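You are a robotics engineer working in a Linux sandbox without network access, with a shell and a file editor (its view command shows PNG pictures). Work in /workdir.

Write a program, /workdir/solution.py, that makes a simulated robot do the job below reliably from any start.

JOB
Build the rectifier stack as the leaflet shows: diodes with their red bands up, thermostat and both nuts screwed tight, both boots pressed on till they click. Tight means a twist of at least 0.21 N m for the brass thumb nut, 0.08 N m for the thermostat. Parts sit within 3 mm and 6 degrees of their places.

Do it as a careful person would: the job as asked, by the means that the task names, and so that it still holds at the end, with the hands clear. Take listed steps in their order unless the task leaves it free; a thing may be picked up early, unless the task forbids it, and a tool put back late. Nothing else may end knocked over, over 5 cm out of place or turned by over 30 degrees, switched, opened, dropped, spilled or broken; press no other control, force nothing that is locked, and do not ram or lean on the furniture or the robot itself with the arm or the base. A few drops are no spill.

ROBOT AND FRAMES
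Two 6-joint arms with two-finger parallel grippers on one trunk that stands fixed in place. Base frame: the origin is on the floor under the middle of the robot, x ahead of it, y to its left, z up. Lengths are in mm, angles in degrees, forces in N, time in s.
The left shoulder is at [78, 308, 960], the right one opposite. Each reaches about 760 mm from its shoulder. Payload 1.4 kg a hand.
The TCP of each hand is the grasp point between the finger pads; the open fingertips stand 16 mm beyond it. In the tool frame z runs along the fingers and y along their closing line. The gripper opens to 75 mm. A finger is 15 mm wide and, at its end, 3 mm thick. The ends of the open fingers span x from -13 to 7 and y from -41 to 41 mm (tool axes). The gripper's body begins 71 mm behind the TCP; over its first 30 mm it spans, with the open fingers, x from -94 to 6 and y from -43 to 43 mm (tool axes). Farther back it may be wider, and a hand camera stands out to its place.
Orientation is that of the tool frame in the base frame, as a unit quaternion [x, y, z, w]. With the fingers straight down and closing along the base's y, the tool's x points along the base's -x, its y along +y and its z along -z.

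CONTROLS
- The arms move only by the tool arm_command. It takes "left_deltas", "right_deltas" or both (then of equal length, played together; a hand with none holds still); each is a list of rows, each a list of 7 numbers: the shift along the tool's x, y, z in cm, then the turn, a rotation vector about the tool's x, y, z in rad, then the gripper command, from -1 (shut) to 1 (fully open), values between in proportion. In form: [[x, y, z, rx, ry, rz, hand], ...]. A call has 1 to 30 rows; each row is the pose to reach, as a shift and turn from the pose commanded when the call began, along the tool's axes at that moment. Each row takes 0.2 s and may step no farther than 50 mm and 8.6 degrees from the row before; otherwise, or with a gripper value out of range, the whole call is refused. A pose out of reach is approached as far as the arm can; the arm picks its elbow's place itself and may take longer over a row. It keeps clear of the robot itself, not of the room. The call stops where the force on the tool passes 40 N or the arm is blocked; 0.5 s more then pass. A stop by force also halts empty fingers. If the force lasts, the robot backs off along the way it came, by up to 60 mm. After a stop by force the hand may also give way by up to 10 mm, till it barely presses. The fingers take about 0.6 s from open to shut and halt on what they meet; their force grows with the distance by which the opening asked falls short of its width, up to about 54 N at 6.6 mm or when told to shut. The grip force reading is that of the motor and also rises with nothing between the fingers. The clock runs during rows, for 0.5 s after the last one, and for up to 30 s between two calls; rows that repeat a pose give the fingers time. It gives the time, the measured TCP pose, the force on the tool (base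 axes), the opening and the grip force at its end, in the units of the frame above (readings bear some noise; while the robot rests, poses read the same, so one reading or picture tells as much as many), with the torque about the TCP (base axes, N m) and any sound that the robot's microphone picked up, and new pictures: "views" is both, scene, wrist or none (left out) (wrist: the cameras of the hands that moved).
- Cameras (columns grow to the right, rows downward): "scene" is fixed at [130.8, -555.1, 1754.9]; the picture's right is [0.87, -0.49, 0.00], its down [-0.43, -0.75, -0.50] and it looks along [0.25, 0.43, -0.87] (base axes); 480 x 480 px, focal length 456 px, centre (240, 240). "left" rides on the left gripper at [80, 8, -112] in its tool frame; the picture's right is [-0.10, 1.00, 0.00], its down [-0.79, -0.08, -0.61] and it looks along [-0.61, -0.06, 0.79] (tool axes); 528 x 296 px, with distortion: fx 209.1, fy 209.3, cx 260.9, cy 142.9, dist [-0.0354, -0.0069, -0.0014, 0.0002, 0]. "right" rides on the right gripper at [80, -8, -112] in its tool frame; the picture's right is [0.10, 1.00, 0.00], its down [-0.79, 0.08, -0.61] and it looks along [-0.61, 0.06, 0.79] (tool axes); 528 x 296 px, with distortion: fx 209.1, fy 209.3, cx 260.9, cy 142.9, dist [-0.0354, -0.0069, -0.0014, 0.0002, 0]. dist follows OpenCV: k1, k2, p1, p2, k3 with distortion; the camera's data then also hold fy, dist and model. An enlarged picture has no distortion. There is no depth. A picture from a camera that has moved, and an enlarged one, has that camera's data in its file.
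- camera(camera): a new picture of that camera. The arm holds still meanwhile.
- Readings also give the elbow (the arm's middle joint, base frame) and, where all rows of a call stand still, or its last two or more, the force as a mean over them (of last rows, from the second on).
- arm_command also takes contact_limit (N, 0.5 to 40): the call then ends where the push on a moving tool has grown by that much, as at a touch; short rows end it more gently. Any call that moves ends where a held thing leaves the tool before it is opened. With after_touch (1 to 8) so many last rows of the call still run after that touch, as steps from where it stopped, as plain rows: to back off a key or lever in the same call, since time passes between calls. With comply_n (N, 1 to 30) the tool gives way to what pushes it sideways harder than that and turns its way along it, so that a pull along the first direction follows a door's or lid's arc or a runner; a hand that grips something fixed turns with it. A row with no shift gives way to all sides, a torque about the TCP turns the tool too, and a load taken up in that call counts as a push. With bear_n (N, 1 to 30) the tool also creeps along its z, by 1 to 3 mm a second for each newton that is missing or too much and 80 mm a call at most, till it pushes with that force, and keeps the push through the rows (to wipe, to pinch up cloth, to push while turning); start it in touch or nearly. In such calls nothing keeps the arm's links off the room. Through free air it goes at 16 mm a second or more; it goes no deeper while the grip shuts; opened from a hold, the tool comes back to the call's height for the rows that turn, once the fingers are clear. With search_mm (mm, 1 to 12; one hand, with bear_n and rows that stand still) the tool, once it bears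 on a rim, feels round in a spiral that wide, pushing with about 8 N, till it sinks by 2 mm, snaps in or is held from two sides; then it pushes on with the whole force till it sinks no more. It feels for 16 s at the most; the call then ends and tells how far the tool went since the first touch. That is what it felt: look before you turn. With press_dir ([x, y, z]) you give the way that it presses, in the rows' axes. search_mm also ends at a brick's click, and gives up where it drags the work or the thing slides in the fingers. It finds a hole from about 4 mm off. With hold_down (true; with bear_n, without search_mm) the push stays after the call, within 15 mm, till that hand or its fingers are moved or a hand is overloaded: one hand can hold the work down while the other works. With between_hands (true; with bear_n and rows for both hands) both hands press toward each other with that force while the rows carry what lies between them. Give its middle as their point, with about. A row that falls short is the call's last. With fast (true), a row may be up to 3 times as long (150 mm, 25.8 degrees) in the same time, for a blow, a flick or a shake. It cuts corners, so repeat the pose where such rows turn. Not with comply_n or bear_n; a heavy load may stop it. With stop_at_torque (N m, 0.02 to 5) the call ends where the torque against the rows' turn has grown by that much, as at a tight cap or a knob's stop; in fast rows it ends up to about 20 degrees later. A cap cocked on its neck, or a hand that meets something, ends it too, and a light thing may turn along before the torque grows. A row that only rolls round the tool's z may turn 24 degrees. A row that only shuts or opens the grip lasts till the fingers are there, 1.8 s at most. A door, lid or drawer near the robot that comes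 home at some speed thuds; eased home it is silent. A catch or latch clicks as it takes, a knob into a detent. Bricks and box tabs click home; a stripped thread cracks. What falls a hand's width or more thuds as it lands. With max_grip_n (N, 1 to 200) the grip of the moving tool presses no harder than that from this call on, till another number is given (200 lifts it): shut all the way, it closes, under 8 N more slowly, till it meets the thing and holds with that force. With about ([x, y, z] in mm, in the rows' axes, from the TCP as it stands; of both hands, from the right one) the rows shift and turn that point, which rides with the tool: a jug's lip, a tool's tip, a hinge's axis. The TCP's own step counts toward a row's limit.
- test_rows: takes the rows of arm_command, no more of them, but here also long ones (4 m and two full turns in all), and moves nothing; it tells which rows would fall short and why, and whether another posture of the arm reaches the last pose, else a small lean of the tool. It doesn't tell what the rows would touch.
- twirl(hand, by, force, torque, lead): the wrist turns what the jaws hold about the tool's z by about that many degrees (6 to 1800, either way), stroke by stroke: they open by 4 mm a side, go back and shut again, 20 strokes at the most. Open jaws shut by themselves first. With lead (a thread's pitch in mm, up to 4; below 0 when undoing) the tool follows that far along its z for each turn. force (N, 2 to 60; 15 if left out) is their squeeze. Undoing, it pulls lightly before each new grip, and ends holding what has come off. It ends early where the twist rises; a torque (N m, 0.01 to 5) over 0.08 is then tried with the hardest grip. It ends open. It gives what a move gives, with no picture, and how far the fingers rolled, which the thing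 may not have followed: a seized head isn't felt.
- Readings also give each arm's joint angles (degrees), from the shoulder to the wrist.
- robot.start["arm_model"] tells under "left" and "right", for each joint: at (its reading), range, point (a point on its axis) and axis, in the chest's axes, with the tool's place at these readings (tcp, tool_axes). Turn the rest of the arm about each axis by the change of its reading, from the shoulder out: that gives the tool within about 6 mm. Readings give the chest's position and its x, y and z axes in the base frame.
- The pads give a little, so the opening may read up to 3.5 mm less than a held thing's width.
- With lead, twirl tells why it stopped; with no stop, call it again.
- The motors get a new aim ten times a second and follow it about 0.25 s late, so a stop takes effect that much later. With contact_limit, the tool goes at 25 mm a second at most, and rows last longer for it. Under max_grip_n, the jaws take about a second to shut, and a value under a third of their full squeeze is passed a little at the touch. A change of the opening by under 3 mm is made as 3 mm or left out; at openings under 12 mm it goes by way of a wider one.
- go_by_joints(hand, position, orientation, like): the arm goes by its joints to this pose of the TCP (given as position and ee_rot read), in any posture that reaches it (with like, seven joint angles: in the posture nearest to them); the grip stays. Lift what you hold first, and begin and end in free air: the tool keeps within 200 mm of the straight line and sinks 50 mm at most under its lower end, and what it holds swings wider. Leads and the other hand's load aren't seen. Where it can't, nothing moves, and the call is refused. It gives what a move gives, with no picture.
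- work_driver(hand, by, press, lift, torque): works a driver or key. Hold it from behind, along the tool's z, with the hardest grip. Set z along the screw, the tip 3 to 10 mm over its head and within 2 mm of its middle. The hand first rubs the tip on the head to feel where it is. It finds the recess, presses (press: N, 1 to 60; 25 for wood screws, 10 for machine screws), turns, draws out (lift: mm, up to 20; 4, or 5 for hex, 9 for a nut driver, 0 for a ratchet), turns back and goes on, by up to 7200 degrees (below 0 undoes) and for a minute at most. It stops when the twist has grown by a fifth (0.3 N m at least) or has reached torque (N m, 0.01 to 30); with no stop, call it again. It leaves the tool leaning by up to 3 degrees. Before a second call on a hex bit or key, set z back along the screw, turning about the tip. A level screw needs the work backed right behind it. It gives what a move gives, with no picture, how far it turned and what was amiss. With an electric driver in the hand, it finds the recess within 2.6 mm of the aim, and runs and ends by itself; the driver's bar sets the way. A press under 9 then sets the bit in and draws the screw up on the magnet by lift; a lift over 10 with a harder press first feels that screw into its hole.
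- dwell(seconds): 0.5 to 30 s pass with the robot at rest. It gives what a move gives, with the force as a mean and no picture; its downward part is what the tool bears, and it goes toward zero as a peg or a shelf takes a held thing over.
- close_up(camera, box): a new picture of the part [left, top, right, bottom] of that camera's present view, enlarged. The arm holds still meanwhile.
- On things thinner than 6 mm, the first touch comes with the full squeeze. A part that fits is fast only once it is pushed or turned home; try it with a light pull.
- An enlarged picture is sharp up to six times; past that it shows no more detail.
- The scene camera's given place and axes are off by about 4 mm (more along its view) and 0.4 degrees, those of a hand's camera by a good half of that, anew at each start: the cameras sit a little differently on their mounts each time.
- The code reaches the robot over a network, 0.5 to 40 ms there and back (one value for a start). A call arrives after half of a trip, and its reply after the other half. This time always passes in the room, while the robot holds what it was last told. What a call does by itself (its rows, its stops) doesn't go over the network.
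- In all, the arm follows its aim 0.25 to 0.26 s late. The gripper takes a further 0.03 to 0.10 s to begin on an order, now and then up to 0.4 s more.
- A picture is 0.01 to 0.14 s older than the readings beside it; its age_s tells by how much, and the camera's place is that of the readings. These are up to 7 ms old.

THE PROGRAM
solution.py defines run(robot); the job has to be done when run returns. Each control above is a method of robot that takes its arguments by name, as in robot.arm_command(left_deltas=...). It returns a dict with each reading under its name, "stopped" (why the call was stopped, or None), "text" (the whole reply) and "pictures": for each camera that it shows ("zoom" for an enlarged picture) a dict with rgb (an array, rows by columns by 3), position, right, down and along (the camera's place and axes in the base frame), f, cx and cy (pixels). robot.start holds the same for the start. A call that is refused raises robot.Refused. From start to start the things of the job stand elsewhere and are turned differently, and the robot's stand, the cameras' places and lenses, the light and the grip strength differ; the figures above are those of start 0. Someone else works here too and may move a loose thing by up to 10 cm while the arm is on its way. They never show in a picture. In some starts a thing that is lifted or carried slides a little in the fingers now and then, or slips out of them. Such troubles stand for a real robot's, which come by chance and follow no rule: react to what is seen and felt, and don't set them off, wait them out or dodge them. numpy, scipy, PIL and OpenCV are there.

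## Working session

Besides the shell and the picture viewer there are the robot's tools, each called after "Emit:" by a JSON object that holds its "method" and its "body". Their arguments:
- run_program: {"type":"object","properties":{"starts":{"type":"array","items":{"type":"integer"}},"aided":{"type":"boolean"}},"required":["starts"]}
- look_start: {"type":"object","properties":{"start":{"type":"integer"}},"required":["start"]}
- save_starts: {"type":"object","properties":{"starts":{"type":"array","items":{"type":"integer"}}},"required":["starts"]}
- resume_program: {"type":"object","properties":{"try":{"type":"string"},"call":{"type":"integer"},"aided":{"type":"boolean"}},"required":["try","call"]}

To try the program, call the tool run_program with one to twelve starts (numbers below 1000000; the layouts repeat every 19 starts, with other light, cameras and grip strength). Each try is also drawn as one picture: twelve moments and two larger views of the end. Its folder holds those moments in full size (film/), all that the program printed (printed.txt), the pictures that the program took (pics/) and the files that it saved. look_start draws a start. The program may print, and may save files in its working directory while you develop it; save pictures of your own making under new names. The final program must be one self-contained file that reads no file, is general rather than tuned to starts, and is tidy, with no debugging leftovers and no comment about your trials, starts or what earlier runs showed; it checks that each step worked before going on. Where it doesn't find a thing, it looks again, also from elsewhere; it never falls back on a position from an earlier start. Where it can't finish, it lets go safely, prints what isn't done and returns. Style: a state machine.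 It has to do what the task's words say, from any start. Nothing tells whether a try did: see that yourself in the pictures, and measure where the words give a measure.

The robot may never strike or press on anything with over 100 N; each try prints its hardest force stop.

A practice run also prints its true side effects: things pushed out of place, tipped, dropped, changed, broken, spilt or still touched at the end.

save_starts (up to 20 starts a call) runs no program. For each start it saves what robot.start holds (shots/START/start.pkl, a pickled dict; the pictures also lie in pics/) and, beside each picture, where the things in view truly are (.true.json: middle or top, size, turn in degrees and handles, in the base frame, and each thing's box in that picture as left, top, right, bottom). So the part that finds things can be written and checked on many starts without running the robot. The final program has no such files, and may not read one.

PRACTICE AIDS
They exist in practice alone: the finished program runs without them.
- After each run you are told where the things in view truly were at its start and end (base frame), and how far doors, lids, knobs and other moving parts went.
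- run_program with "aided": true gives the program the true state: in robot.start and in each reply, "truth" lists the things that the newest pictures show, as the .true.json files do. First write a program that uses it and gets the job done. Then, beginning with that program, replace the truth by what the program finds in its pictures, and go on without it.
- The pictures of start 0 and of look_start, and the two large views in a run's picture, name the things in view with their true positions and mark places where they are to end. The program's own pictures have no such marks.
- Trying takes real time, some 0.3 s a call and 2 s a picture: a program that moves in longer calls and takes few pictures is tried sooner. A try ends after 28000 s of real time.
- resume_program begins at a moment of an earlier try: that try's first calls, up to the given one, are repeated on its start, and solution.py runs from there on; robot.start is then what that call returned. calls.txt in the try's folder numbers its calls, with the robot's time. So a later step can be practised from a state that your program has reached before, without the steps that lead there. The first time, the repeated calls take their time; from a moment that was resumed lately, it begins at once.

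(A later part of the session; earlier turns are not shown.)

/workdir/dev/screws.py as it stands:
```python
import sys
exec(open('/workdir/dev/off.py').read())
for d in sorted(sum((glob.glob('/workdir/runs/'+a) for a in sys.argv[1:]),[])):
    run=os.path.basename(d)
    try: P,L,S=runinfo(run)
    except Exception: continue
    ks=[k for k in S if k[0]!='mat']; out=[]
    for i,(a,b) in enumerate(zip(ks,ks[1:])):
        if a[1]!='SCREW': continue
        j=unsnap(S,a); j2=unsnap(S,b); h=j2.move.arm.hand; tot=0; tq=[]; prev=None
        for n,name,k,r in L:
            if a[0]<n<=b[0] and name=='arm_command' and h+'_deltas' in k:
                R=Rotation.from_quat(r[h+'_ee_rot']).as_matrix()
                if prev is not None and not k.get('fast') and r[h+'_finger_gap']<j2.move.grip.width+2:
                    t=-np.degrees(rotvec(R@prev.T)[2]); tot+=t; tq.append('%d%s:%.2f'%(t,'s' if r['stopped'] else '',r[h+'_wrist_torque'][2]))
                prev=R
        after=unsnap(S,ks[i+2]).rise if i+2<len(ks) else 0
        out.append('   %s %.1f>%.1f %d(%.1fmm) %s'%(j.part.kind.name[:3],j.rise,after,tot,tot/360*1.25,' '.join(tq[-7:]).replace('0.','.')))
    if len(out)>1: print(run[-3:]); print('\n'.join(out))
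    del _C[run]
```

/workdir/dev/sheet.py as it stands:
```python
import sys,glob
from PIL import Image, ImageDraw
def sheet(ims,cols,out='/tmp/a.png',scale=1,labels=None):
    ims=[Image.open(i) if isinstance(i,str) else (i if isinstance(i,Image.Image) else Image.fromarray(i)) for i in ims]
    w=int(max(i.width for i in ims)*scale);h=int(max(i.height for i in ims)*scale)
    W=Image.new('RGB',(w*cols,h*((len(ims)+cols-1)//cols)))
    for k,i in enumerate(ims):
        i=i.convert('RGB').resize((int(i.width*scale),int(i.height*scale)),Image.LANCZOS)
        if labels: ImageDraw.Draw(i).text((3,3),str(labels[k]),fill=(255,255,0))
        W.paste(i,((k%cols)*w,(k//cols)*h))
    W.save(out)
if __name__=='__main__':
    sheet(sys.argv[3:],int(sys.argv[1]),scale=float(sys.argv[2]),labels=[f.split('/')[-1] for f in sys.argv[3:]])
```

```bash
cd /workdir/dev; cat sum.sh flow.sh tr.sh; ./sum.sh '045*'; python3 screws.py '045*'
```

```text
#!/bin/bash
# one line per built part: the states that are out of the ordinary
for d in /workdir/runs/$1; do echo "== $(basename $d)"; python3 - $d $2 <<'P'
import sys,re
cur=[]; last=None; taps=0; part=''; allp=len(sys.argv)>2
def flush(n):
    global cur,taps
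    if taps>(2 if part.split()[-1:] in(['bar'],['locator'],['sink']) else 1): cur.append('taps%d'%taps)
    if cur: print(' ',n,part+':',*cur)
    cur=[]; taps=0
for l in open(sys.argv[1]+'/trace.txt'):
    w=l.split()
    if not w: continue
    if w[0].isdigit():
        n,st=w[0],w[1]
        if st=='CHOOSE_PART' and last=='VERIFY': flush(n)
        if w[2:]: part=' '.join(w[2:])
        if st in('SURVEY','RECOVER','FIND_BASE') and int(n)>95 or st in('TOW','RAKE') or st=='SEARCH' and last not in('DRAG','RAKE'): cur.append(n+st[:5])
        elif st=='PLAN' and last in('INSPECT','GRASP','VERIFY'): cur.append(n+last[:4]+'x')
        last=st
    elif w[0]=='.' and ('stopped' in l and 'torque' not in l or 'heard' in l and 'snap' not in l): cur.append(w[1]+w[3][:5]+':'+l[l.index('stopped' if 'stopped' in l else 'heard'):].split(':')[1][:22].strip())
    elif w[0]=='.' and len(w)>3 and w[3]=='insert': taps+=1
    elif w[0]=='move' and w[1] not in('build','rake'): cur.append(n+w[1][:3])
    elif w[0] in('TROUBLE','REFUSED','Traceback') and w[1]!='None': cur.append('!'+' '.join(w[1:])[:70])
    elif w[0]=='found' and not l.strip().endswith('[]'): cur.append(l[l.index('MISSING'):].strip())
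    elif w[0]=='CHECK':
        v=[float(x) for x in re.findall(r'-?[\d.]+',l)]
        if allp or v[0]<.45 or abs(v[5])>2.5 or "NOT" in l: cur.append('CHECK'+' '.join(w[1:]))
    elif w[0]=='END': flush(''); print(' ',l.strip())
P
done
#!/bin/bash
# flow.sh RUNGLOB a b : states with their notes between two calls
awk -v a=$2 -v b=$3 '/^[0-9]/{on=($1>=a&&$1<=b)} on' /workdir/runs/$1/trace.txt | grep -v "^   \.\|^   ~\|^   cpu" | cut -c1-170 | awk '/^[0-9]/{printf "%s%s",(NR>1?" | ":""),$1" "$2; next}{printf " {%s}",$0}' | tr -s ' ' | sed 's/{ /{/g'; echo
#!/bin/bash
# tr.sh RUNGLOB a b : trace lines between calls
awk -v a=$2 -v b=$3 '{ if ($1 ~ /^[0-9]+$/) n=$1; else if (($1=="."||$1=="~") && $2 ~ /^[0-9]+$/) n=$2; if (n>=a && n<=b) print }' /workdir/runs/$1/trace.txt | tr -s ' ' | cut -c1-${4:-150}
== 045_start136
  208 thermostat: 95rel 111rel 128TOW 141rel
  246 sleeve: 210INSPx 210rel
  346 locator: 301dra
  509 upper heat sink: 436dra 445GRASx 445dra 458rel
  530 collar: taps2
  550 collar: taps2
  570 washer: taps2
  593 washer: CHECK0.27 79 [-0.73 0.70 0.30] 1.0 3.5 taps2
  886 blue boot: !the blue boot does not go on 795RECOV CHECK0.31 131 [7.5 0.31 6.0] 0.88 4.8 NOT CHECK0.25 179 [5.9 0.94 10.9] 7.5 5.7 NOT 852VERIx CHECK0.79 186 [0.37 -0.28 1.8] -3.4 0.30 taps27
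  919 red boot: CHECK0.60 144 [-0.67 0.05 2.3] -3.3 0.97
   red boot: !the blue boot does not go on
  END 922 cpu 214.3
== 045_start142
  183 thermostat: 95rel 110TOW 120TOW
  304 locator: 261rel
  433 diode: !the diode does not go on 359RECOV !the diode does not go on 409RECOV taps31
  452 diode: taps2
  526 upper bar: 469rel taps3
  567 upper heat sink: 526dra
  590 collar: taps2
  626 collar: 590rel taps2
  647 washer: taps2
  675 washer: 655GRASx taps2
  881 blue boot: 816rel CHECK0.82 152 [0.41 -0.70 1.7] -4.2 0.12
  924 red boot: CHECK0.88 154 [-0.15 -0.18 1.4] -3.1 0.28 taps4
   red boot: !the diode does not go on
  END 927 cpu 187.4
== 045_start143
  197 thermostat: 96SURVE 96rel 111rel 125TOW 136rel
  313 locator: 270rel
  374 diode: 351SEARC
  419 upper bar: 374rel
  459 upper heat sink: 419rel
  480 collar: taps2
  503 collar: taps2
  522 washer: taps2
  542 washer: taps2
  745 blue boot: 691rel !the pose is out of reach 715RECOV CHECK0.74 128 [-0.60 -1.3 0.15] -4.1 0.22 taps2
  776 red boot: CHECK0.85 133 [-0.70 0.28 -0.03] -3.4 0.25
   red boot: !the pose is out of reach
  END 779 cpu 164.0
== 045_start147
   thermostat: 96SURVE 96rel 111rel 127TOW 140dra 144INSPx 144dra 149grip:thud, thud 150GRASx 150dra 152SEARC 157SURVE MISSING [thermostat] 200SURVE MISSING [thermostat] 244SURVE MISSING [thermostat] 288SURVE MISSING [thermostat] !no thermostat was found
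  END 336 cpu 114.5
== 045_start148
  181 thermostat: MISSING [washer] 93rel !a part slipped out of the fingers 100RECOV 103SEARC 108rel 125TOW
  311 locator: 267rel
  375 diode: 353SEARC
  415 upper bar: 375dra
  498 upper heat sink: 415dra 419SEARC 424dra 426SEARC 433SEARC 438dra 440SEARC 445dra 458rel 460INSPx 460rel
  543 collar: 498rel 502SEARC 507rel taps2
  564 collar: taps2
  780 washer: 564SURVE 616GRASx 618SEARC 623rel 625SEARC 630SURVE MISSING [washer] 673rel 676SEARC 681rel 683SEARC 688SURVE MISSING [washer] 731rel !a part slipped out of the fingers 737RECOV 740SEARC 745rel taps2
   washer: 780SURVE MISSING [washer] 823SURVE MISSING [washer] 867SURVE MISSING [washer] !no washer was found
  END 915 cpu 265.9
== 045_start149
  157 thermostat: 96SURVE 96TOW taps3
  279 locator: 233rel
  327 diode: taps5
  386 upper bar: 343rel
  440 upper heat sink: 386dra 401rel
  463 collar: taps2
  484 collar: taps2
  559 washer: 484rel 492GRASx 492rel 500SEARC 505dra 513GRASx 513rel 521SEARC 528RAKE taps2
  587 washer: 559rel 561SEARC taps2
  779 blue boot: 729rel CHECK0.86 156 [1.4 -0.84 1.2] -3.8 0.15
  814 red boot: CHECK0.72 161 [-0.69 -1.2 1.3] -3.1 0.38
  END 817 cpu 177.1
== 045_start159
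  198 thermostat: 94rel 109rel 123TOW 133rel
  223 sleeve: taps2
  289 lower bar: 246dra
  336 locator: 289rel 291INSPx 293INSPx 293rel
  427 upper bar: 396SEARC
  520 upper heat sink: 427dra 431INSPx 433RAKE 444dra 446INSPx 447RAKE 458rel 460INSPx 460dra 473rel 475INSPx 475rel 480GRASx 480rel 482INSPx 482rel
  540 collar: taps2
  563 collar: taps2
  592 washer: 571GRASx taps2
  612 washer: taps2
  746 nut: 674GRASx 679SEARC
  815 blue boot: 764rel CHECK0.88 153 [-0.45 -0.27 1.1] -3.3 0.46
  892 red boot: CHECK0.80 120 [-1.3 1.8 0.47] -2.6 0.31
  END 895 cpu 260.8
== 045_start170
  201 thermostat: 97SURVE 97rel 112rel 127TOW 137rel
  327 locator: 280rel
  353 diode: 331SEARC
  379 diode: taps4
  399 diode: taps2
  488 upper heat sink: 430dra 445rel
  512 collar: taps2
  534 collar: taps2
  554 washer: taps2
  582 washer: 562GRASx taps2
  771 blue boot: CHECK0.62 145 [2.1 0.61 3.1] -3.0 0.54
  803 red boot: CHECK0.88 147 [-0.53 0.50 1.2] -3.8 0.45
  END 806 cpu 173.2
136
   the 2.5>-0.6 1101(3.8mm) 149:.05 149:.10 149:.05 29s:-.12 11:.19 1s:-.10 12:.23
   nut 6.5>-0.5 2064(7.2mm) 149:.08 149:.07 148:.00 149:.07 149:.10 149:.07 122:.10
   nut 7.8>-0.4 2284(7.9mm) 149:.06 149:.06 148:.19 16s:-.07 11:.24 4s:-.04 11:.41
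   nut 0.0>0.2 131(0.5mm) 103s:-.12 11:.33 5s:-.17 10:.34
142
   the 2.5>-0.1 1099(3.8mm) 149:.06 149:.04 149:.06 28s:-.11 12:.21 1s:-.05 12:.20
   nut 7.5>-0.0 2063(7.2mm) 149:.07 149:.02 149:.06 149:.08 149:.03 148:.06 122:.09
   nut 6.8>0.1 2283(7.9mm) 149:.08 149:.07 148:.28 16s:-.11 11:.24 4s:-.16 10:.37
   nut 0.0>-0.2 145(0.5mm) 102s:-.12 11:.25 5s:-.10 11:.27 3s:-.12 10:.34
143
   the 2.2>-0.3 1100(3.8mm) 149:.08 149:.08 149:.04 29s:-.11 11:.15 1s:-.10 11:.20
   nut 7.4>-0.1 2060(7.2mm) 148:.09 149:.05 148:.07 149:.08 149:.05 149:.10 122:.05
   nut 6.8>0.1 2313(8.0mm) 11:.21 4s:-.14 11:.28 3s:-.16 10:.31 3s:-.17 10:.44
   nut 0.0>-0.3 146(0.5mm) 11:.23 7s:-.15 10:.24 5s:-.14 10:.26 3s:-.16 10:.34
149
   the 2.3>-0.2 1102(3.8mm) 149:.07 149:.04 149:.03 31s:-.14 11:.18 1s:-.19 11:.22
   nut 7.4>-0.3 2066(7.2mm) 149:.07 149:.07 149:.11 149:.10 149:.06 149:.06 123:-.03
   nut 6.7>-1.0 2283(7.9mm) 149:.06 149:.09 148:.19 16s:-.13 11:.26 6s:-.13 10:.38
   nut 0.0>0.0 168(0.6mm) 11:.34 13s:-.08 11:.30 4s:-.23 10:.25 3s:-.15 9:.48
159
   the 2.2>-0.4 1108(3.8mm) 149:.06 149:.01 149:.06 37s:-.04 12:.21 1s:-.08 12:.25
   nut 7.8>-0.0 2061(7.2mm) 149:.07 149:.02 149:.05 149:.07 149:.05 149:-.01 122:.09
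   nut 6.6>-1.1 2289(7.9mm) 148:.03 149:.02 148:.26 26s:-.06 11:.28 3s:-.18 10:.46
   nut 0.0>-0.2 125(0.4mm) 97s:-.04 11:.23 5s:-.14 11:.32
170
   the 2.3>-0.3 1100(3.8mm) 149:.05 149:.08 149:.09 29s:-.11 11:.29 1s:-.12 12:.24
   nut 7.0>0.2 2065(7.2mm) 149:.06 149:.08 149:.05 149:.04 149:.06 149:.04 123:.06
   nut 7.8>-0.4 2300(8.0mm) 148:.22 22s:-.07 11:.27 2s:-.22 11:.24 3s:-.20 10:.45
   nut 0.0>-0.8 124(0.4mm) 97s:-.11 11:.22 4s:-.08 10:.32
```

```bash
cd /workdir/dev; ./flow.sh '045*147' 90 340
```

```text
96 SURVEY {found lowerh[502,101]0.00 locato[668,143]0.80 upperh[760,406]0.76 upperb[586,-230]0.72 lowerb[583,368]0.71 diode[392,329]0.88 nut[328,32]0.86 collar[394,-420]0.83 diod} | 96 SITE_BASE {base [502 101 730] -86.2 [1 [-200.0 -100.0 0.00]]} | 96 PLAN {move relay left lean 9 w 28.8 cost 4.0 from [328 32 730] r 379 to [330 520 730]} | 96 INSPECT | 99 GRASP | 103 CARRY | 104 SET_DOWN | 111 SITE_BASE {base [502 101 730] -86.2 [1 [-200.0 -100.0 0.00]]} | 111 PLAN {move relay right lean 10 w 28.8 cost 4.2 from [482 -62 730] r 484 to [410 -320 730]} | 111 INSPECT | 115 GRASP | 119 CARRY | 120 SET_DOWN | 127 SITE_BASE {base [502 101 730] -86.2 [1 [-200.0 -100.0 0.00]]} | 127 TOW | 140 SITE_BASE {base [371 -4 730] -124.0 None} | 140 CHOOSE_PART | 140 PLAN {move drag right lean 50 w 22 cost 6.2 from [752 -262 740] r 698 lying to [655 -236 740]} | 140 INSPECT | 144 PLAN {move drag right lean 50 w 22 cost 1.8 from [753 -263 741] r 700 lying to [657 -238 741]} | 144 INSPECT | 145 GRASP | 150 PLAN {move drag right lean 50 w 22 cost 1.8 from [753 -263 741] r 700 lying to [657 -238 741]} | 150 INSPECT | 152 SEARCH | 157 SURVEY {found lowerh[370,-5]0.00 washer[644,-393]0.00 locato[668,143]0.76 upperh[757,406]0.74 upperb[586,-229]0.71 lowerb[582,368]0.66 collar[604,-70]0.88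 diode[415,572]0.85 c} | 200 SITE_BASE {base [370 -5 730] -124.1 None} | 200 CHOOSE_PART | 200 SURVEY {found lowerh[370,-5]0.00 washer[644,-393]0.00 locato[669,145]0.86 upperh[760,405]0.75 lowerb[581,367]0.68 upperb[587,-230]0.68 nut[407,-320]0.88 diode[279,167]0.87 dio} | 244 SITE_BASE {base [370 -5 730] -124.2 None} | 244 CHOOSE_PART | 244 SURVEY {found lowerh[370,-4]0.00 washer[644,-393]0.00 locato[670,143]0.84 upperh[758,406]0.78 upperb[586,-230]0.71 lowerb[582,368]0.67 nut[406,-320]0.88 diode[392,330]0.86 col} | 288 SITE_BASE {base [370 -4 730] -124.1 None} | 288 CHOOSE_PART | 288 SURVEY {found lowerh[370,-5]0.00 washer[644,-393]0.00 locato[669,143]0.82 upperh[758,406]0.73 upperb[586,-229]0.70 lowerb[582,368]0.69 collar[604,-70]0.88 nut[406,-320]0.85 di} | 332 SITE_BASE {base [370 -5 730] -124.0 None} | 332 CHOOSE_PART {TROUBLE no thermostat was found} | 332 FINISH {END 336 cpu 114.5}
```

```bash
cd /workdir/dev; ./tr.sh '045*147' 140 156 220; ls /workdir/runs/045_start147/o01[45]*; python3 sheet.py 2 0.62 /workdir/runs/045_start147/o014*.jpg /workdir/runs/045_start147/o015*.jpg
```

```text
 ~ 140 look_at_base 0.73/0.85 n211 d [1.3 4.1 -0.67] r [0.19 0.02 -3.3]
140 SITE_BASE 
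 base [371 -4 730] -124.0 None
140 CHOOSE_PART 
140 PLAN thermostat
 move drag right lean 50 w 22 cost 6.2 from [752 -262 740] r 698 lying to [655 -236 740]
140 INSPECT thermostat
 . anchor 142 was [-0.13 -0.08 -0.71] now [0.10 -0.40 0.30] 
 ~ 144 look_at 0.55/0.58 n193 d [2.9 -2.0 -2.7] r [-1.3 0.84 -3.2]
 ~ 144 look_at 0.56/0.59 n191 d [3.0 -2.0 -2.7] r [-1.2 0.80 -3.1]
144 PLAN thermostat
 move drag right lean 50 w 22 cost 1.8 from [753 -263 741] r 700 lying to [657 -238 741]
144 INSPECT thermostat
145 GRASP thermostat
 . 146 r grasp z 756.1 lag [0.33 -0.09 -0.25] [0.20 0.10 -0.20] F [-6 0 2] tq -0.02 gap 42.9 
 . 147 r grasp z 752.7 lag [0.06 0.00 0.04] [0.20 0.30 -0.20] F [5 1 -1] tq 0.00 gap 42.9 
 . 148 r grip z 752.1 lag [-0.24 0.20 -0.66] [-0.00 -0.10 -0.10] F [-1 0 0] tq -0.01 gap 0.00 
 . 149 r grip z 753.7 lag [1.1 0.10 0.94] [-0.00 -0.20 -0.10] F [-3 0 1] tq 0.03 gap 44.7 heard: thud, thud
 . 150 r rise z 791.5 lag [0.56 0.09 0.74] [-0.00 -0.10 -0.10] F [8 1 -2] tq -0.02 gap 44.7 
150 PLAN thermostat
 move drag right lean 50 w 22 cost 1.8 from [753 -263 741] r 700 lying to [657 -238 741]
150 INSPECT thermostat
 ~ 152 look_at 0.02/0.02 n195 d [-0.46 0.31 0.20] r [0.28 -0.18 2.1]
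 ~ 152 look_at 0.02/0.02 n198 d [-0.22 0.05 0.21] r [-1.1 0.06 0.45]
 ~ 152 look_at 0.03/0.03 n170 d [-0.33 -0.44 -0.69] r [0.00 0.00 -2.0]
 ~ 152 look_at 0.05/0.05 n181 d [-4.9 -8.6 -0.55] r [0.10 -0.23 -2.7]
152 SEARCH thermostat
/workdir/runs/045_start147/o0140_look_at_base.jpg
/workdir/runs/045_start147/o0144_look_at.jpg
/workdir/runs/045_start147/o0152_look_at.jpg
```

```bash
cd /workdir/dev; sed -n 1,330p plan.py
```

```text
# ------------------------------------------------------------------ grasps

HOVER = 38.0
STIFF = unit([-44, 0, -250])
SIGHT = unit([-80, 0, 128])
FINE_FITS = (THERMOSTAT, SLEEVE, COLLAR, WASHER, NUT)
PAD_END = np.array([[6.5, 0, 16], [-5.5, 0, 16]])


class Grip:
    """A family of grasps of one width: tool poses in the part's frame, and their costs."""

    def __init__(self, width, room, poses, costs=0.0, carries=True, sink=0.0, builds=True, play=0.0):
        self.width, self.opening, self.carries = width, min(width + play + 2 * room, FULL_GAP), carries
        self.poses = np.array(poses)
        self.costs = np.broadcast_to(costs, len(self.poses))
        self.sink, self.builds, self.play = sink, builds and carries, play


def round_grip(radius, *holds):
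    """Across a round part, from all round in a plane through its axis.

    Each hold is a height on the axis and how far the fingertips reach past it; the first is the best.
    """
    turns = [tool_rot(0, a) for a in np.radians(np.arange(-180, 180, 5))]
    poses = [pose(R, (0, 0, z) - R @ (0.5, 0, 16 - past)) for z, past in holds for R in turns]
    return Grip(2 * radius, 7, poses, np.repeat(1.5 * np.arange(len(holds)), len(turns)))


def pinch(x, y, floor, heading, lean):
    """The pose with the lowest corner of the fingertips over a point and at the height `floor`."""
    R = tool_rot(np.radians(heading), np.radians(lean))
    contact = R @ (0.5 + 4.5 * np.clip(lean / 25, -1, 1), 0, 16)
    return pose(R, (x - contact[0], y - contact[1], floor - (PAD_END @ R.T)[:, 2].min()))


def flat_grip(radius, floor):
    return spread_grip(2 * radius, 6, [(0, 0, 0, 0)], floor, range(-20, 60, 5), 0)


def spread_grip(width, room, places, floor, leans, cost, carries=True):
    """Pinches at (x, y, heading, cost) with each of the leans."""
    poses = [pinch(x, y, floor, heading, lean) for x, y, heading, _ in places for lean in leans]
    return Grip(width, room, poses, np.repeat([cost + place[3] for place in places], len(leans)), carries, max(-floor, 0))


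def strip_grips(width, middle, free, headings, floors):
    """Across a long part: near its middle to carry it, farther out only to drag it."""
    near = [(middle + dx, 0, h, (1.5 * dx / free) ** 2) for dx in np.linspace(-1.5, 1.5, 7) * free for h in headings]
    far = [(x, 0, h, 0) for x in (-104, -85, -55, -30, 30, 55, 85, 104) for h in headings]
    return [spread_grip(width, 7, near, floor, range(-20, 55, 5), cost) for floor, cost in floors] + [
        spread_grip(width, 7, far, floors[0][0], range(0, 55, 5), 1, False)]


def tilted_grip(width, top):
    """Across a tall block with one finger low on its side and the other just below its top edge."""
    poses, costs = [], []
    for roll in np.radians((-22, -17, -11, 11, 17, 22)):
        for lean in np.radians(range(0, 50, 5)):
            R = rot_x(roll) @ tool_rot(0, lean)
            low = PAD_END[(PAD_END @ R.T)[:, 2].argmin()]
            for x in (-12, 0, 12):
                poses.append(pose(R, np.array([x, 0, top / 2]) - R @ low))
                costs.append(1 + (roll / 0.25) ** 2 + (x / 14) ** 2)
    return Grip(width + 3, 7, poses, costs, builds=False)


def endwise_grip(length, radius):
    """From end to end of a round part that lies on its side."""
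    turns = [rot_x(np.pi / 2) @ rot_x(roll) @ rot_z(yaw) @ tool_rot(0, np.radians(1))
             for roll in np.radians((-15, 0, 15)) for yaw in (0, np.pi)]
    return Grip(length, 9, [pose(R, (0, 0, length / 2) - R @ (0.5, 0, 19 - 0.75 * radius)) for R in turns], 3, builds=False)


def bar_grips(x):
    tab = [(x, y, h, -y / 20) for y in (-38, -55) for h in (90, -90)]
    return strip_grips(50, 0.15 * x, 14, (0, 180), ((0.2, 3), (-3, 1), (-6, 0))) + [
        spread_grip(30, 6, tab, floor, range(0, 55, 5), cost, False) for floor, cost in ((0.2, 3), (-4, 2))]


FINGERTIP = Grip(0, 0, [], carries=False)
GRIPS = {
    LOWER_BAR: bar_grips(-TAB_X),
    UPPER_BAR: bar_grips(TAB_X),
    LOCATOR: strip_grips(54, 0, 40, (0,), ((0.6, 1), (-4, 0))) + [
        spread_grip(11, 9, [(s * DIODE_PITCH / 2, 0, 90, 0) for s in (-1, 1)], floor, range(20, 65, 5), cost)
        for floor, cost in ((0.6, 5), (-4, 4))],
    COOLER: strip_grips(54, 0, 16, (0,), ((2, 0),)) + [
        tilted_grip(54, 34),
        spread_grip(8.2, 5, [(s * 108.3, 0, 90, 0) for s in (-1, 1)], 4.8, range(10, 56, 3), 1, False)],
    DIODE: [round_grip(21, (14, 7), (15, 4))],
    SLEEVE: [round_grip(7, (26, 7), (29, 4))],
    COLLAR: [flat_grip(14, 0.8)],
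    WASHER: [flat_grip(12, 0.2)],
    NUT: [round_grip(14.4, (9, 6), (9.5, 4))],
    THERMOSTAT: [round_grip(11, (14.6, 8), (14.6, 5)), endwise_grip(27, 11)],
    BLUE_BOOT: [round_grip(9.5, (13, 7.5), (13, 5)), endwise_grip(23, 9.5)],
    RED_BOOT: [round_grip(9.5, (13, 7.5), (13, 5)), endwise_grip(23, 9.5)],
}


def spins(kind):
    """The turns about a part's own axis that leave it the same."""
    count = 24 if kind.radius else 2 if kind in (LOCATOR, COOLER) else 1
    return np.array([pose(rot_z(2 * np.pi * k / count)) for k in range(count)])


# ---------------------------------------------------------------- the table

ON_RESTS = (LOWER_BAR, UPPER_BAR, LOCATOR, WASHER)
FREE_REACH = 590.0


def drawn_in(arm, way, balls):
    """The same way, but with the hand's and its load's balls kept near while the arm swings round: tall things stand farther out."""
    outer = (reach(arm.hand, apply_all(way, balls[:, :3])) + balls[:, 3]).max(1)
    outward = (way[:, :3, 3] - arm_base(arm.hand)) * (1, 1, 0) / reach(arm.hand, way[:, :3, 3])[:, None]
    limit = max(FREE_REACH, *outer[[0, -1]]) if np.linalg.norm(outward[-1] - outward[0]) < 0.12 else FREE_REACH
    inner = [way[0], *shifted(way, -np.maximum(outer - limit, 0)[:, None] * outward), way[-1]]
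    return np.array([blend(A, B, t) for A, B in zip(inner, inner[1:]) for t in np.arange(0, apart(A, B)[0], 25) / max(apart(A, B)[0], 1)]
                    + inner[-1:])


def outline_of_largest(mask):
    """The convex cover of a mask's largest broad patch."""
    broad = cv2.morphologyEx(mask.astype(np.uint8), cv2.MORPH_OPEN, np.ones((9, 9)))
    patches = cv2.findContours(broad, cv2.RETR_EXTERNAL, cv2.CHAIN_APPROX_SIMPLE)[0]
    if not patches:
        raise Trouble('the table was not made out')
    return cv2.fillConvexPoly(np.zeros_like(broad), cv2.convexHull(max(patches, key=cv2.contourArea)), 1) > 0


class Scene:
    """The known parts, and a map of how far each place is from anything else on the mat."""

    def __init__(self):
        self.things, self.open_mat = [], None

    def of(self, kind):
        return [thing for thing in self.things if thing.kind is kind]

    @property
    def base(self):
        return self.of(BASE)[0]

    @property
    def loose(self):
        return [thing for thing in self.things if thing.kind in LOOSE_KINDS and not thing.built]

    def floors(self):
        """The heights on the stack at which a fallen part can come to lie."""
        built = sorted((thing for thing in self.things if thing.built and thing.kind.radius is None), key=lambda thing: thing.T[2, 3])
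        return [TABLE_Z + PLATE_Z] + [top.T[2, 3] + box[5] for top in built[-1:] for box in top.kind.shape.boxes[:1 + (top.kind is COOLER)]]

    def add_washer_rest(self):
        """The washers lie side by side on the two ribs of a rest, which the fingers have to keep off."""
        washers = [thing.T[:3, 3] for thing in self.of(WASHER) if TABLE_Z + 7 < thing.T[2, 3] < TABLE_Z + 17]
        if len(washers) == 2 and abs(np.linalg.norm(washers[1] - washers[0]) - 51) < 6 and not self.of(WASHER_REST):
            x, y, _ = washers[1] - washers[0]
            self.things.append(Thing(WASHER_REST, pose(rot_z(np.arctan2(y, x)), np.r_[np.mean(washers, 0)[:2], TABLE_Z])))

    def others(self, *skip):
        """What can hide a part from a camera, as (shape, pose)."""
        return [(thing.kind.shape, thing.T) for thing in self.things if thing not in skip] + [(DECK, np.eye(4))]

    def move_base(self, T):
        for thing in self.things:
            if thing.built:
                thing.T = T @ thing.place
        self.base.T = T

    def map_mat(self, views):
        masks = [view.blocked for view in views]
        for view in views:
            cover = view.blocked.astype(np.uint8)
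            for thing in self.things:
                for hull in thing.kind.shape.hulls():
                    px, depth = view.project(apply(thing.T, hull))
                    if depth.min() > 30:
                        outline = cv2.convexHull(np.clip(px, -4000, 4000).round().astype(np.int32))
                        cv2.fillConvexPoly(cover, outline, 1)
                        cv2.polylines(cover, [outline], True, 1, int(10 * view.f / depth.mean()) + 1)
            view.blocked = cover > 0
        chart = Chart(views, MAP_LOW, MAP_HIGH, MAP_CELL)
        seen = chart.layer(None, 8) > 0.004
        taken = seen & (chart.layer('mat', 8) < 0.3) | ~outline_of_largest(chart.layer('green', 0) > 0.35)
        for view, mask in zip(views, masks):
            view.blocked = mask
        cells = np.stack(np.meshgrid(*(MAP_LOW[k] + MAP_CELL * np.arange(chart.size[k]) for k in (0, 1)), 0), -1)[:, :, 0]
        for thing in self.things:
            if thing.kind in ON_RESTS and not thing.built:
                taken |= ~seen & (thing.beside(cells) < 8)
        taken[[0, -1]], taken[:, [0, -1]] = True, True
        self.open_mat = MAP_CELL * cv2.distanceTransform((~taken).astype(np.uint8), cv2.DIST_L2, 5)

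    def mat_room(self, pts):
        j, i = np.moveaxis(np.round((pts[..., :2] - MAP_LOW) / MAP_CELL).astype(int), -1, 0)
        return self.open_mat[np.clip(i, 0, len(self.open_mat) - 1), np.clip(j, 0, self.open_mat.shape[1] - 1)]

    def clearance(self, pts, radii, skip, far=12.0):
        """How far balls are from the table and the parts, up to `far`."""
        radii = np.broadcast_to(radii, pts.shape[:-1])
        room = np.minimum(pts[..., 2] - radii - TABLE_Z, far)
        for things, top in (([self.base], STUD_TOP), ([t for t in self.things if t.kind is not BASE], None)):
            things = [thing for thing in things if thing not in skip]
            top = TABLE_Z + top if top else max([thing.corners[:, 2].max() for thing in things], default=0)
            low = pts[..., 2] - radii < top + far
            p, r, least = pts[low], radii[low], room[low]
            for thing in things:
                corners = thing.corners
                a, b = corners.min(0) - far, corners.max(0) + far
                near = np.flatnonzero((p[:, 0] + r > a[0]) & (p[:, 0] - r < b[0]) & (p[:, 1] + r > a[1]) & (p[:, 1] - r < b[1]))
                least[near] = np.minimum(least[near], thing.clearance(p[near]) - r[near])
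            room[low] = least
        return room

    def floor_room(self, pts, skip):
        """How far places on the table are from the parts and, unless they are as high as the rests, from anything else."""
        room = np.where(pts[..., 2] > TABLE_Z + REST_Z - 4, 99, self.mat_room(pts))
        for thing in self.things:
            if thing not in skip and not thing.built:
                room = np.minimum(room, thing.beside(pts))
        return room

    def hand_cost(self, arm, tools, opening, skip, lift=HOVER, easy_lean=28):
        """What speaks against the hand being at each of the tool poses; infinite where it can't be."""
        cost = np.full(tools.shape[:-2], np.inf)
        askew = np.abs(tools[..., 2, 1]) * (opening > 0)
        ok = (tools[..., 2, 2] < -0.25) & (askew < 0.4)
        above = shifted(tools[ok], lift * UP + 10 * AHEAD * (tools[ok][:, :1, 3] < 230))
        spare = np.minimum(arm.model.slack(tools[ok], opening), arm.model.slack(above, opening))
        ok[ok] = spare > 1
        T, spare = tools[ok], spare[spare > 1]
        balls = hand_balls(arm.hand, opening)
        tips = balls[:, 2] > 0
        rooms = np.zeros((len(T), 4))
        for k in range(0, len(T), 3000):
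            pts = apply_all(T[k:k + 3000], balls[:, :3])
            room = self.clearance(pts, balls[:, 3], skip)
            low = np.where(pts[:, tips, 2] < TABLE_Z + 14, self.mat_room(pts[:, tips]), 12)
            low = np.minimum(low + 2, self.clearance(pts[:, tips] + 5 * UP, balls[tips, 3], skip))
            camera = np.where(pts[:, -1, 2] < TABLE_Z + 30, self.mat_room(pts[:, -1]), 20)
            rooms[k:k + 3000] = np.c_[room[:, tips].min(1), room[:, ~tips].min(1), low.min(1), camera]
        lean = np.degrees(np.arccos(np.clip(T[:, 2, :3] @ STIFF, -1, 1)))
        cost[ok] = np.where((rooms[:, 0] > -0.6) & (rooms[:, 1] > 2.5), 0, np.inf) + (lean / easy_lean) ** 2 + 10 * askew[ok] ** 2 \
            + 3 * ramp(spare, 16, 0) ** 2 + 0.3 * ramp(spare, 50, 0) + 3 * ramp(rooms[:, 1], 10, 2) ** 2 + 4 * ramp(rooms[:, 2], 5, 0) \
            + 8 * ramp(rooms[:, 3], 18, 8)
        for other in arm.shunned:
            cost[ok] += 5 * np.exp(-((T - other)[:, :2, 3] ** 2).sum(1) / 1600 - ((T - other)[:, :3, :3] ** 2).sum((1, 2)) / 0.4)
        return cost

    def route(self, arm, tool, load=None):
        """Commands that go up, across and down to a pose, clear of everything."""
        opening = max(arm.gap, arm.opening)
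        balls = hand_balls(arm.hand, opening)
        if load:
            outline = np.r_[footprint(load.kind), np.vstack(load.kind.shape.hulls())]
            balls = np.r_[balls, np.c_[apply(arm.hold, outline), np.zeros(len(outline))]]
        way = drawn_in(arm, arm.arc(tool, int(np.clip(max(np.divide(apart(arm.aim, tool), (15, 6))), 4, 40))), balls)
        rises = np.arange(0, 200, 10.0)
        pts = apply_all(way, balls[:, :3])[:, None] + rises[:, None, None] * UP
        room = self.clearance(pts, balls[:, 3], [load], 20.0).min(2)
        if room[:, 0].min() > min(room[0, 0], room[-1, 0], 18) - 1 > 5 and apart(way[0], tool)[0] < 120 \
                and arm.model.slack(way, opening).min() > 0:
            return arm.rows(way, 20)
        blocked = (room < 18) | ((pts[..., 2] - balls[:, 3]).min(2) < TABLE_Z + 45)
        rise = np.where(blocked, rises + 10, 0).max(1)
        rise = np.max([rise[np.clip(np.arange(len(way)) + k, 0, len(way) - 1)] - 4 * abs(k) for k in range(-8, 9)], 0)

        def lifted(T, height):
            T = shifted(T, height * UP)
            inward = unit((arm_base(arm.hand) - T[:3, 3]) * (1, 1, 0))
            options = np.array([shifted(T, d * toward) for d in range(0, 150, 5) for toward in (inward, AHEAD)])
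            fine = arm.model.slack(options, opening) > 0.5
            if load:
                fine &= PLATFORM.distance(apply_all(options, balls[:, :3])).min(1) > 12
            return options[np.argmax(fine)]

        up, down = ([lifted(way[k], h) for h in np.linspace(0, rise[k], 6)] for k in (0, -1))
        across = [lifted(T, h) for T, h in zip(way, rise)]
        return arm.rows(up, 18) + arm.rows(across, 25 if load else 38) + arm.rows([across[-1]] + down[:0:-1] + [tool], 16)


# -------------------------------------------------------------- planning


class Move:
    """One grasp and carry: with which arm and grip, from which tool pose, and where the part goes."""

    def __init__(self, arm, grip, tool, target, purpose, cost):
        self.arm, self.grip, self.tool, self.target, self.purpose, self.cost = arm, grip, tool, target, purpose, cost


def footprint(kind):
    """Points that cover a part as seen from above."""
    if kind.radius:
        return np.vstack(kind.shape.hulls())
    return np.vstack([grid(np.arange(b[0], b[3] + 1, (b[3] - b[0]) / np.ceil((b[3] - b[0]) / 12)),
                           np.linspace(b[1], b[4], int((b[4] - b[1]) / 12) + 2), 0) for b in kind.shape.boxes])


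def postures(kind):
    """The ways in which a part is put down on the table, about the origin."""
    if kind.radius is None:
        return [pose(rot_z(a)) for a in np.arange(24 // len(spins(kind))) * np.pi / 12]
    lying = [look.rest for look in kind.looks if look.rest[2, 2] < 0.5]
    return [np.eye(4)] + [pose(rot_z(a)) @ rest for rest in lying for a in np.arange(8) * np.pi / 4]


def relay_poses(scene, thing, keep_clear=()):
    """Free places, well spread, where the part can be put down for a new grasp, and their costs."""
    kind = thing.kind
    step = 20 if kind.radius else 25
    spots = grid(np.arange(230, 640, step), np.arange(-560, 561, step), TABLE_Z)
    room = scene.floor_room(spots, [thing])
    for other in keep_clear:
        room = np.minimum(room, other.beside(spots))
    poses, costs = [], []
    if kind.radius:
        chosen = []
        for k in np.argsort(-np.minimum(room, 70), kind='stable'):
            if room[k] > kind.radius + 22 and all(np.linalg.norm(spots[k] - spots[j]) > 75 for j in chosen):
                chosen.append(k)
        for k in chosen:
            poses += [shifted(T, spots[k]) for T in postures(kind)]
            costs += [ramp(room[k] - kind.radius, 50, 20)] * len(postures(kind))
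        return poses, costs
    spots = spots[room > 36]
    for T in postures(kind):
```

```bash
cd /workdir/dev; sed -n 331,645p plan.py
```

```text
        fit = scene.floor_room(apply(T, footprint(kind)) + spots[:, None], [thing]).min(1)
        chosen = []
        for k in np.argsort(-fit):
            if fit[k] > 10 and all(np.linalg.norm(spots[k] - spots[j]) > 70 for j in chosen):
                chosen.append(k)
        poses += [shifted(T, spots[k]) for k in chosen]
        costs += [1.5 * ramp(fit[k], 30, 10) for k in chosen]
    return poses, costs


def drag_poses(scene, thing):
    """Where a part gets to when it is slid straight over free table."""
    pts = apply(thing.T, footprint(thing.kind))
    poses = []
    for a in np.radians(np.arange(90, 271, 15)):
        for distance in range(10, 130, 10):
            shift = distance * np.array([np.cos(a), np.sin(a), 0])
            fresh = thing.beside(pts + shift) > 14
            if (scene.floor_room(pts + shift, [thing])[fresh] < 4).any():
                break
            if distance % 20 == 0:
                poses.append(shifted(thing.T, shift))
    return poses


def fits_part(arm, kind, grip):
    """Which of the grasps keep the hand, but for its fingers' ends, off the part itself."""
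    balls = hand_balls(arm.hand, grip.opening)
    if grip.width != 54 and kind in (LOCATOR, COOLER):
        balls = balls[balls[:, 2] < -30]
    return (kind.shape.distance(apply_all(grip.poses, balls[:, :3])) - balls[:, 3]).min(1) > 1.5


def unlike(tools, other):
    """How much grasps differ from another in where the fingertips come down; 1 is a clear difference."""
    shift = (tools - other)[..., :3, 3] + 16 * (tools - other)[..., :3, 2]
    turn = np.linalg.norm(np.cross(tools[..., :3, 1], other[:3, 1]), axis=-1)
    lean = np.linalg.norm((tools - other)[..., :3, 2], axis=-1)
    return np.sqrt((shift ** 2).sum(-1) / 100 + (turn / 0.4) ** 2 + (lean / 0.9) ** 2)


def plan_move(scene, arms, thing, goal, lift=HOVER, keep_clear=(), banned=(), stir=0):
    """The first move of the cheapest way to bring a part to the goal pose, or with no goal out of the way.

    Grasps like the banned ones cost more; `stir` adds that much chance to the costs of the places to put it down.
    """
    kind = thing.kind
    options = [(arm, grip) for arm in arms for grip in GRIPS[kind]]
    owner = [(arm, grip, G) for arm, grip in options for G in grip.poses]
    extra = np.concatenate([np.where(fits_part(arm, kind, grip), grip.costs, np.inf) for arm, grip in options])
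    aslant = np.array([not grip.builds or kind.radius is None and grip.width < 50 for _, grip, _ in owner])
    carries = np.array([grip.carries for _, grip, _ in owner])

    def costs(poses, rise=HOVER, putting=True, easy_lean=28):
        """Cost by pose, grasp and spin. Fingers that stand beyond the part's underside let go that much higher."""
        frames = (np.array(poses)[:, None] @ spins(kind))[:, None]
        return np.concatenate([scene.hand_cost(arm, shifted(frames @ grip.poses[:, None], putting * grip.sink * UP),
                                               grip.opening, [thing], rise, easy_lean) for arm, grip in options], 1)

    picks = costs([thing.T], putting=False)[0] + extra[:, None]
    ribs = [rest.T[:3, 1] for rest in scene.of(WASHER_REST) if kind is WASHER and rest.beside(thing.middle) < 0]
    tools = (thing.T @ spins(kind)) @ np.array([G for _, _, G in owner])[:, None]
    for rib in ribs:
        picks += 20 * (np.abs(np.abs(tools[..., :3, 1] @ rib) - 0.66) < 0.21)
    picks += 5 * sum(np.exp(-unlike(tools, T) ** 2) for T in banned) ** 1.5
    pick = picks.min(1)

    def move(g, target, purpose, cost):
        return Move(*owner[g][:2], tools[g, picks[g].argmin()], target, purpose, cost)

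    best = None
    if not np.isfinite(pick).any():
        return best
    if goal is not None:
        level = ramp(np.array([G[2, :3] @ SIGHT for _, _, G in owner]), -0.55, -0.25) * (14 if kind in FINE_FITS else 7 if kind is COOLER else 2)
        finish = np.where(carries, costs([goal], lift, True, 20)[0].min(1) + np.where(aslant, 20, 0) + level, np.inf)
        g = (pick + finish).argmin()
        if np.isfinite(pick[g] + finish[g]):
            best = move(g, goal, 'build', pick[g] + finish[g])
            if best.cost < 8:
                return best
    poses, prices = relay_poses(scene, thing, keep_clear)
    relays = len(poses)
    if kind.radius is None:
        poses += drag_poses(scene, thing)
    if not poses:
        return best
    table = np.vstack([costs(poses[k:k + 12]).min(2) for k in range(0, len(poses), 12)])
    regrasp = np.where([grip.sink > 0 for _, grip, _ in owner], np.inf, extra)
    prices = np.r_[prices, np.ones(len(poses) - relays)] + 4 + stir * np.random.default_rng(stir).random(len(poses))
    onward = np.zeros(len(poses))
    if goal is not None:
        rest = finish
        for _ in range(3):
            onward = (table + regrasp + rest).min(1)
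            rest = np.minimum(finish, np.where(carries, (table + (prices + onward)[:, None])[:relays].min(0, initial=np.inf), np.inf))
    onward[relays:] = np.minimum(onward, np.min(reaches(np.array(poses)[:, :3, 3]), 0) / 5)[relays:]
    total = pick + table + (prices + onward)[:, None]
    total[:relays, ~carries] = np.inf
    p, g = np.unravel_index(total.argmin(), total.shape)
    if np.isfinite(total[p, g]) and (best is None or total[p, g] < best.cost):
        best = move(g, poses[p], 'relay' if p < relays else 'drag', total[p, g])
    return best


def plan_draw(scene, arm, thing, grip, tools, costs, purpose):
    """The moves that draw a part toward an arm from the best of some tool poses."""
    costs = costs + scene.hand_cost(arm, tools, grip.opening, [thing], 25)
    tool, moves = tools[costs.argmin()], []
    for target in drag_poses(scene, thing) if np.isfinite(costs.min()) else ():
        shift = target[:3, 3] - thing.T[:3, 3]
        gain = reach(arm.hand, thing.middle) - reach(arm.hand, thing.middle + shift)
        if gain > 0.7 * np.linalg.norm(shift) and np.linalg.norm(shift) < 110:
            way = scene.hand_cost(arm, shifted(tool, np.outer((0.33, 0.67, 1), shift)), grip.opening, [thing], 25)
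            moves.append(Move(arm, grip, tool, target, purpose, costs.min() - gain / 10 + way.max() / 2))
    return moves


def cheapest(moves):
    return min((move for move in moves if np.isfinite(move.cost)), key=lambda move: move.cost, default=None)


def plan_pinch(scene, arms, thing):
    """How to draw a round part nearer, pinched in whichever way it lies; None if there is no way."""
    kind, moves = thing.kind, []
    if kind.radius is None:
        return None
    size = np.hypot(kind.radius, kind.height / 2 + 2) if thing.lying else kind.radius
    grip = Grip(2 * kind.radius, 6, [], carries=False, play=2 * (size - kind.radius))
    low, top = thing.corners[:, 2].min(), thing.corners[:, 2].max()
    options = np.array([(short, floor, turn, lean) for short in (-3, 0, 3) for floor in np.linspace(low + 0.8, max(top - 10, low + 1), 6)
                        for turn in range(-24, 25, 8) for lean in range(30, 68)])
    for arm in arms:
        out = unit((thing.middle - arm_base(arm.hand)) * (1, 1, 0))
        heading = np.degrees(np.arctan2(out[1], out[0]))
        tools = np.array([pinch(*(thing.middle - short * out)[:2], floor, heading + turn, lean) for short, floor, turn, lean in options])
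        costs = options[:, 0] + 4 * (options[:, 1] - low) / (top - low) + 3 * thing.lying * np.abs(tools[:, :3, 1] @ thing.T[:3, 2])
        moves += plan_draw(scene, arm, thing, grip, tools, costs, 'drag')
    return cheapest(moves)


def plan_rake(scene, arms, thing):
    """How to draw a part nearer with a fingertip on its top, or in a hole of it; None if there is no way."""
    if thing.kind.radius:
        spots = [np.r_[thing.middle[:2], thing.corners[:, 2].max() - 0.5]]
    else:
        spots = apply(thing.T, grid((-STUD_X, STUD_X), (0,), thing.kind.shape.boxes[0][5] - 1.5))
    moves = []
    for arm, spot in product(arms, spots):
        balls, out = hand_balls(arm.hand, 0), unit((spot - arm_base(arm.hand)) * (1, 1, 0))
        tools = pose(np.array([tool_rot(np.arctan2(out[1], out[0]) + turn, lean) @ rot_z(roll) for turn in (-0.25, 0, 0.25)
                               for lean in np.radians(range(20, 76, 3)) for roll in np.radians(range(-100, 101, 10))]))
        low = apply_all(tools, balls[:, :3])[..., 2] - balls[:, 3]
        tools[:, :3, 3] = spot + 3 * out - 16 * tools[:, :3, 2] * (1, 1, 0) - low[:, balls[:, 2] > 12].min(1)[:, None] * UP
        clear = (thing.clearance(apply_all(tools, balls[:, :3])) - balls[:, 3])[:, balls[:, 2] < 0].min(1) > 0
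        costs = np.where(clear, 20 * thing.lying * np.abs(tools[:, 2, 0]), np.inf)
        moves += plan_draw(scene, arm, thing, FINGERTIP, tools, costs, 'rake')
    return cheapest(moves)


def plan_strokes(scene, arms, thing, seated, opening):
    """An arm, a grasp of a screw at its seat, and how many degrees the hand can turn either way from there."""
    grip, best = GRIPS[thing.kind][0], (np.inf, None, None, 0)
    angles = np.arange(0, 360, 5)
    for arm in arms:
        for lean in (10, 0, 20):
            G = min(grip.poses, key=lambda G: apart(G, pose(tool_rot(0, np.radians(lean))))[1])
            tools = np.array([seated @ pose(rot_z(a)) @ G for a in np.radians(angles)])
            costs = np.where(arm.model.slack(tools) > 8, scene.hand_cost(arm, tools, opening, [thing]), np.inf)
            for half in range(4, 16):
                means = np.mean([np.roll(costs, k) for k in range(-half, half + 1)], 0) + 40 / half + abs(lean - 10) / 10
                if means.min() < best[0]:
                    best = (means.min(), arm, tools[means.argmin()], 5 * half)
    return best[1:]


def plan_look(scene, arm, thing):
    """A tool pose over a part from which the camera sees much of it."""
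    (x, y, _), height = thing.middle, thing.corners[:, 2].max() + (25 if thing.kind.radius else 70)
    tools = np.array([pinch(max(x, 200), y, height, heading, lean) for heading in range(0, 360, 15) for lean in (-35, -20, -5, 10)])
    costs = scene.hand_cost(arm, tools, FULL_GAP, [thing], 20)
    for k in np.flatnonzero(np.isfinite(costs)):
        view = View(arm.lens, tools[k] @ arm.model.mount)
        costs[k] += 15 * (hidden(view.eye, thing.corners, scene.others(thing)) | ~view.shows(thing.corners)).mean()
    return tools[costs.argmin()] if np.isfinite(costs).any() else arm.aim


def plan_press(scene, arms, thing):
    """An arm and the pose in which its shut fingertips touch the top of a part."""
    tools = np.array([thing.T @ pinch(0, 0, thing.kind.height, heading, lean) for heading in range(0, 360, 15) for lean in (0, 10, 20)])
    costs = np.array([scene.hand_cost(arm, shifted(tools, -8 * UP), 0, [thing], HOVER + 8, 8) for arm in arms])
    k, g = np.unravel_index(costs.argmin(), costs.shape)
    return (arms[k], tools[g]) if np.isfinite(costs[k, g]) else (None, None)


# ------------------------------------------------------------------ the job


def seat(x=0.0, y=0.0, z=0.0):
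    return pose(None, (x, y, PLATE_Z + z))


def on_studs(kind, z):
    return [(kind, seat(side * STUD_X, 0, z)) for side in (-1, 1)]


NUTS = on_studs(NUT, 49)
STEPS = ([(THERMOSTAT, seat(0, PIN_Y))] + on_studs(SLEEVE, 0) + [(LOWER_BAR, seat()), (LOCATOR, seat(z=4))]
         + [(DIODE, seat(k * DIODE_PITCH, 0, 4)) for k in (0, -1, 1)] + [(UPPER_BAR, seat(z=24)), (COOLER, seat(z=28))]
         + on_studs(COLLAR, 38) + on_studs(WASHER, 46) + NUTS + NUTS[:1]
         + [(BLUE_BOOT, seat(-TAB_X, POST_Y, 4)), (RED_BOOT, seat(TAB_X, POST_Y, 28))])


def entry_rise(kind, place):
    """How far above its place a part first meets what it goes over or into."""
    if kind is THERMOSTAT:
        return 8.0
    if kind is DIODE:
        return 6.0
    if kind in (BLUE_BOOT, RED_BOOT):
        return POST_TOP - 4
    return STUD_TOP - place[2, 3]


# ---------------------------------------------------------- towing the base

TRAIL = 260.0
BASE_RIM = np.r_[grid(np.linspace(-120, 120, 17), (-70, 70), 0), grid((-120, 120), np.linspace(-55, 55, 8), 0)]


def towed(T, side, shift):
    """The poses of the base while one stud is pulled along a line and the rest trails after it."""
    stud, tail = apply(T, [(side * STUD_X, 0, 0), (side * (STUD_X - TRAIL), 0, 0)])
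    count = int(np.linalg.norm(shift) / 15) + 1
    poses = []
    for _ in range(count):
        stud = stud + shift / count
        along = unit(stud - tail)
        tail = stud - TRAIL * along
        poses.append(pose(rot_z(np.arctan2(side * along[1], side * along[0])), stud - STUD_X * along))
    return poses


def far_approaches(scene, arms):
    """For each part that only a leaning hand gets at: the low balls of the hand in some grasps, and their costs."""
    found = []
    for thing in scene.loose:
        if min(reaches(thing.middle)) < 480 and thing.middle[0] > 230:
            continue
        balls, costs = [], []
        for arm in arms:
            for grip in GRIPS[thing.kind]:
                tools = (thing.T @ spins(thing.kind))[:, None] @ grip.poses[fits_part(arm, thing.kind, grip)]
                tools = tools.reshape(-1, 4, 4)
                cost = scene.hand_cost(arm, tools, grip.opening, scene.things) + (0 if grip.carries else 6)
                hand = hand_balls(arm.hand, grip.opening)
                hand = hand[(hand[:, 2] < -30) | (hand[:, 2] > 14)]
                for k in np.flatnonzero(cost < min(cost.min(initial=np.inf) + 5, 20))[::2]:
                    balls.append(np.c_[apply(tools[k], hand[:, :3]), hand[:, 3]])
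                    costs.append(cost[k])
        if costs:
            keep = np.linspace(0, len(costs) - 1, min(len(costs), 40)).astype(int)
            found.append((np.array(balls)[keep], np.array(costs)[keep] - min(costs)))
    return found


def reaches(point):
    return [reach(hand, point) for hand in SIDE]


def site_cost(T, approaches):
    """What speaks against building with the base at pose T."""
    cost = 0.0
    for x, y, weight in ((-STUD_X, 0, 1), (STUD_X, 0, 1), (0, PIN_Y, 0.5), (-TAB_X, POST_Y, 0.3), (TAB_X, POST_Y, 0.3)):
        point = apply(T, [x, y, 0])
        near, far = sorted(reaches(point))
        cost += weight * ((max(near - 455, 0) / 20) ** 2 + (max(far - 500, 0) / 60) ** 2 + (max(250 - point[0], 0) / 15) ** 2)
    for balls, costs in approaches:
        room = (BASE.shape.distance(apply(inv(T), balls[..., :3])) - balls[..., 3]).min(1)
        cost += min((costs + 3 * ramp(room, 25, 10) + 30 * ramp(room, 10, -5)).min(), 30)
    return cost


def plan_tow(scene, arms):
    """The first pull (stud, shift) toward a better site, the poses on the whole way there, and the parts in that way."""
    base = scene.base
    approaches = far_approaches(scene, arms)
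    small = [thing for thing in scene.loose if thing.kind.radius and thing.kind not in ON_RESTS]
    middles = np.array([thing.middle * (1, 1, 0) + (TABLE_Z + 20) * UP for thing in small]).reshape(-1, 3)
    sizes = np.array([np.hypot(thing.kind.radius, thing.lying * thing.kind.height / 2) for thing in small])
    gaps = BASE.shape.distance(apply(inv(base.T), middles)) - sizes
    best = (site_cost(base.T, approaches), None, [], [])
    for shift in grid(np.arange(-200, 1, 20), np.arange(-125, 126, 25), 0):
        for sides in ((1,), (-1,), (1, -1), (-1, 1)):
            if np.linalg.norm(shift) < 30:
                continue
            way = [base.T]
            for side in sides:
                way += towed(way[-1], side, shift + apply(base.T, [side * STUD_X, 0, 0]) - apply(way[-1], [side * STUD_X, 0, 0]))
            rim = apply_all(np.array(way), BASE_RIM).reshape(-1, 3)
            moved = base.beside(rim)
            room = scene.floor_room(rim[moved > 6], small + [base])
            if (room < np.minimum(0.25 * moved[moved > 6], 14)).any():
                continue
            left = BASE.shape.distance(apply_all(np.array([inv(T) for T in way]), middles)) - sizes
            crowded = (left.min(0) < np.minimum(gaps - 4, 16)) | (left[-1] < np.minimum(gaps - 4, 28))
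            cost = 1.5 * len(sides) + 2.0 * crowded.sum() + np.linalg.norm(shift) / 200
            if cost < best[0]:
                cost += site_cost(way[-1], approaches)
            if cost < best[0]:
                best = (cost, (sides[0], shift), way, [thing for thing, yes in zip(small, crowded) if yes])
    return best[1:]
```

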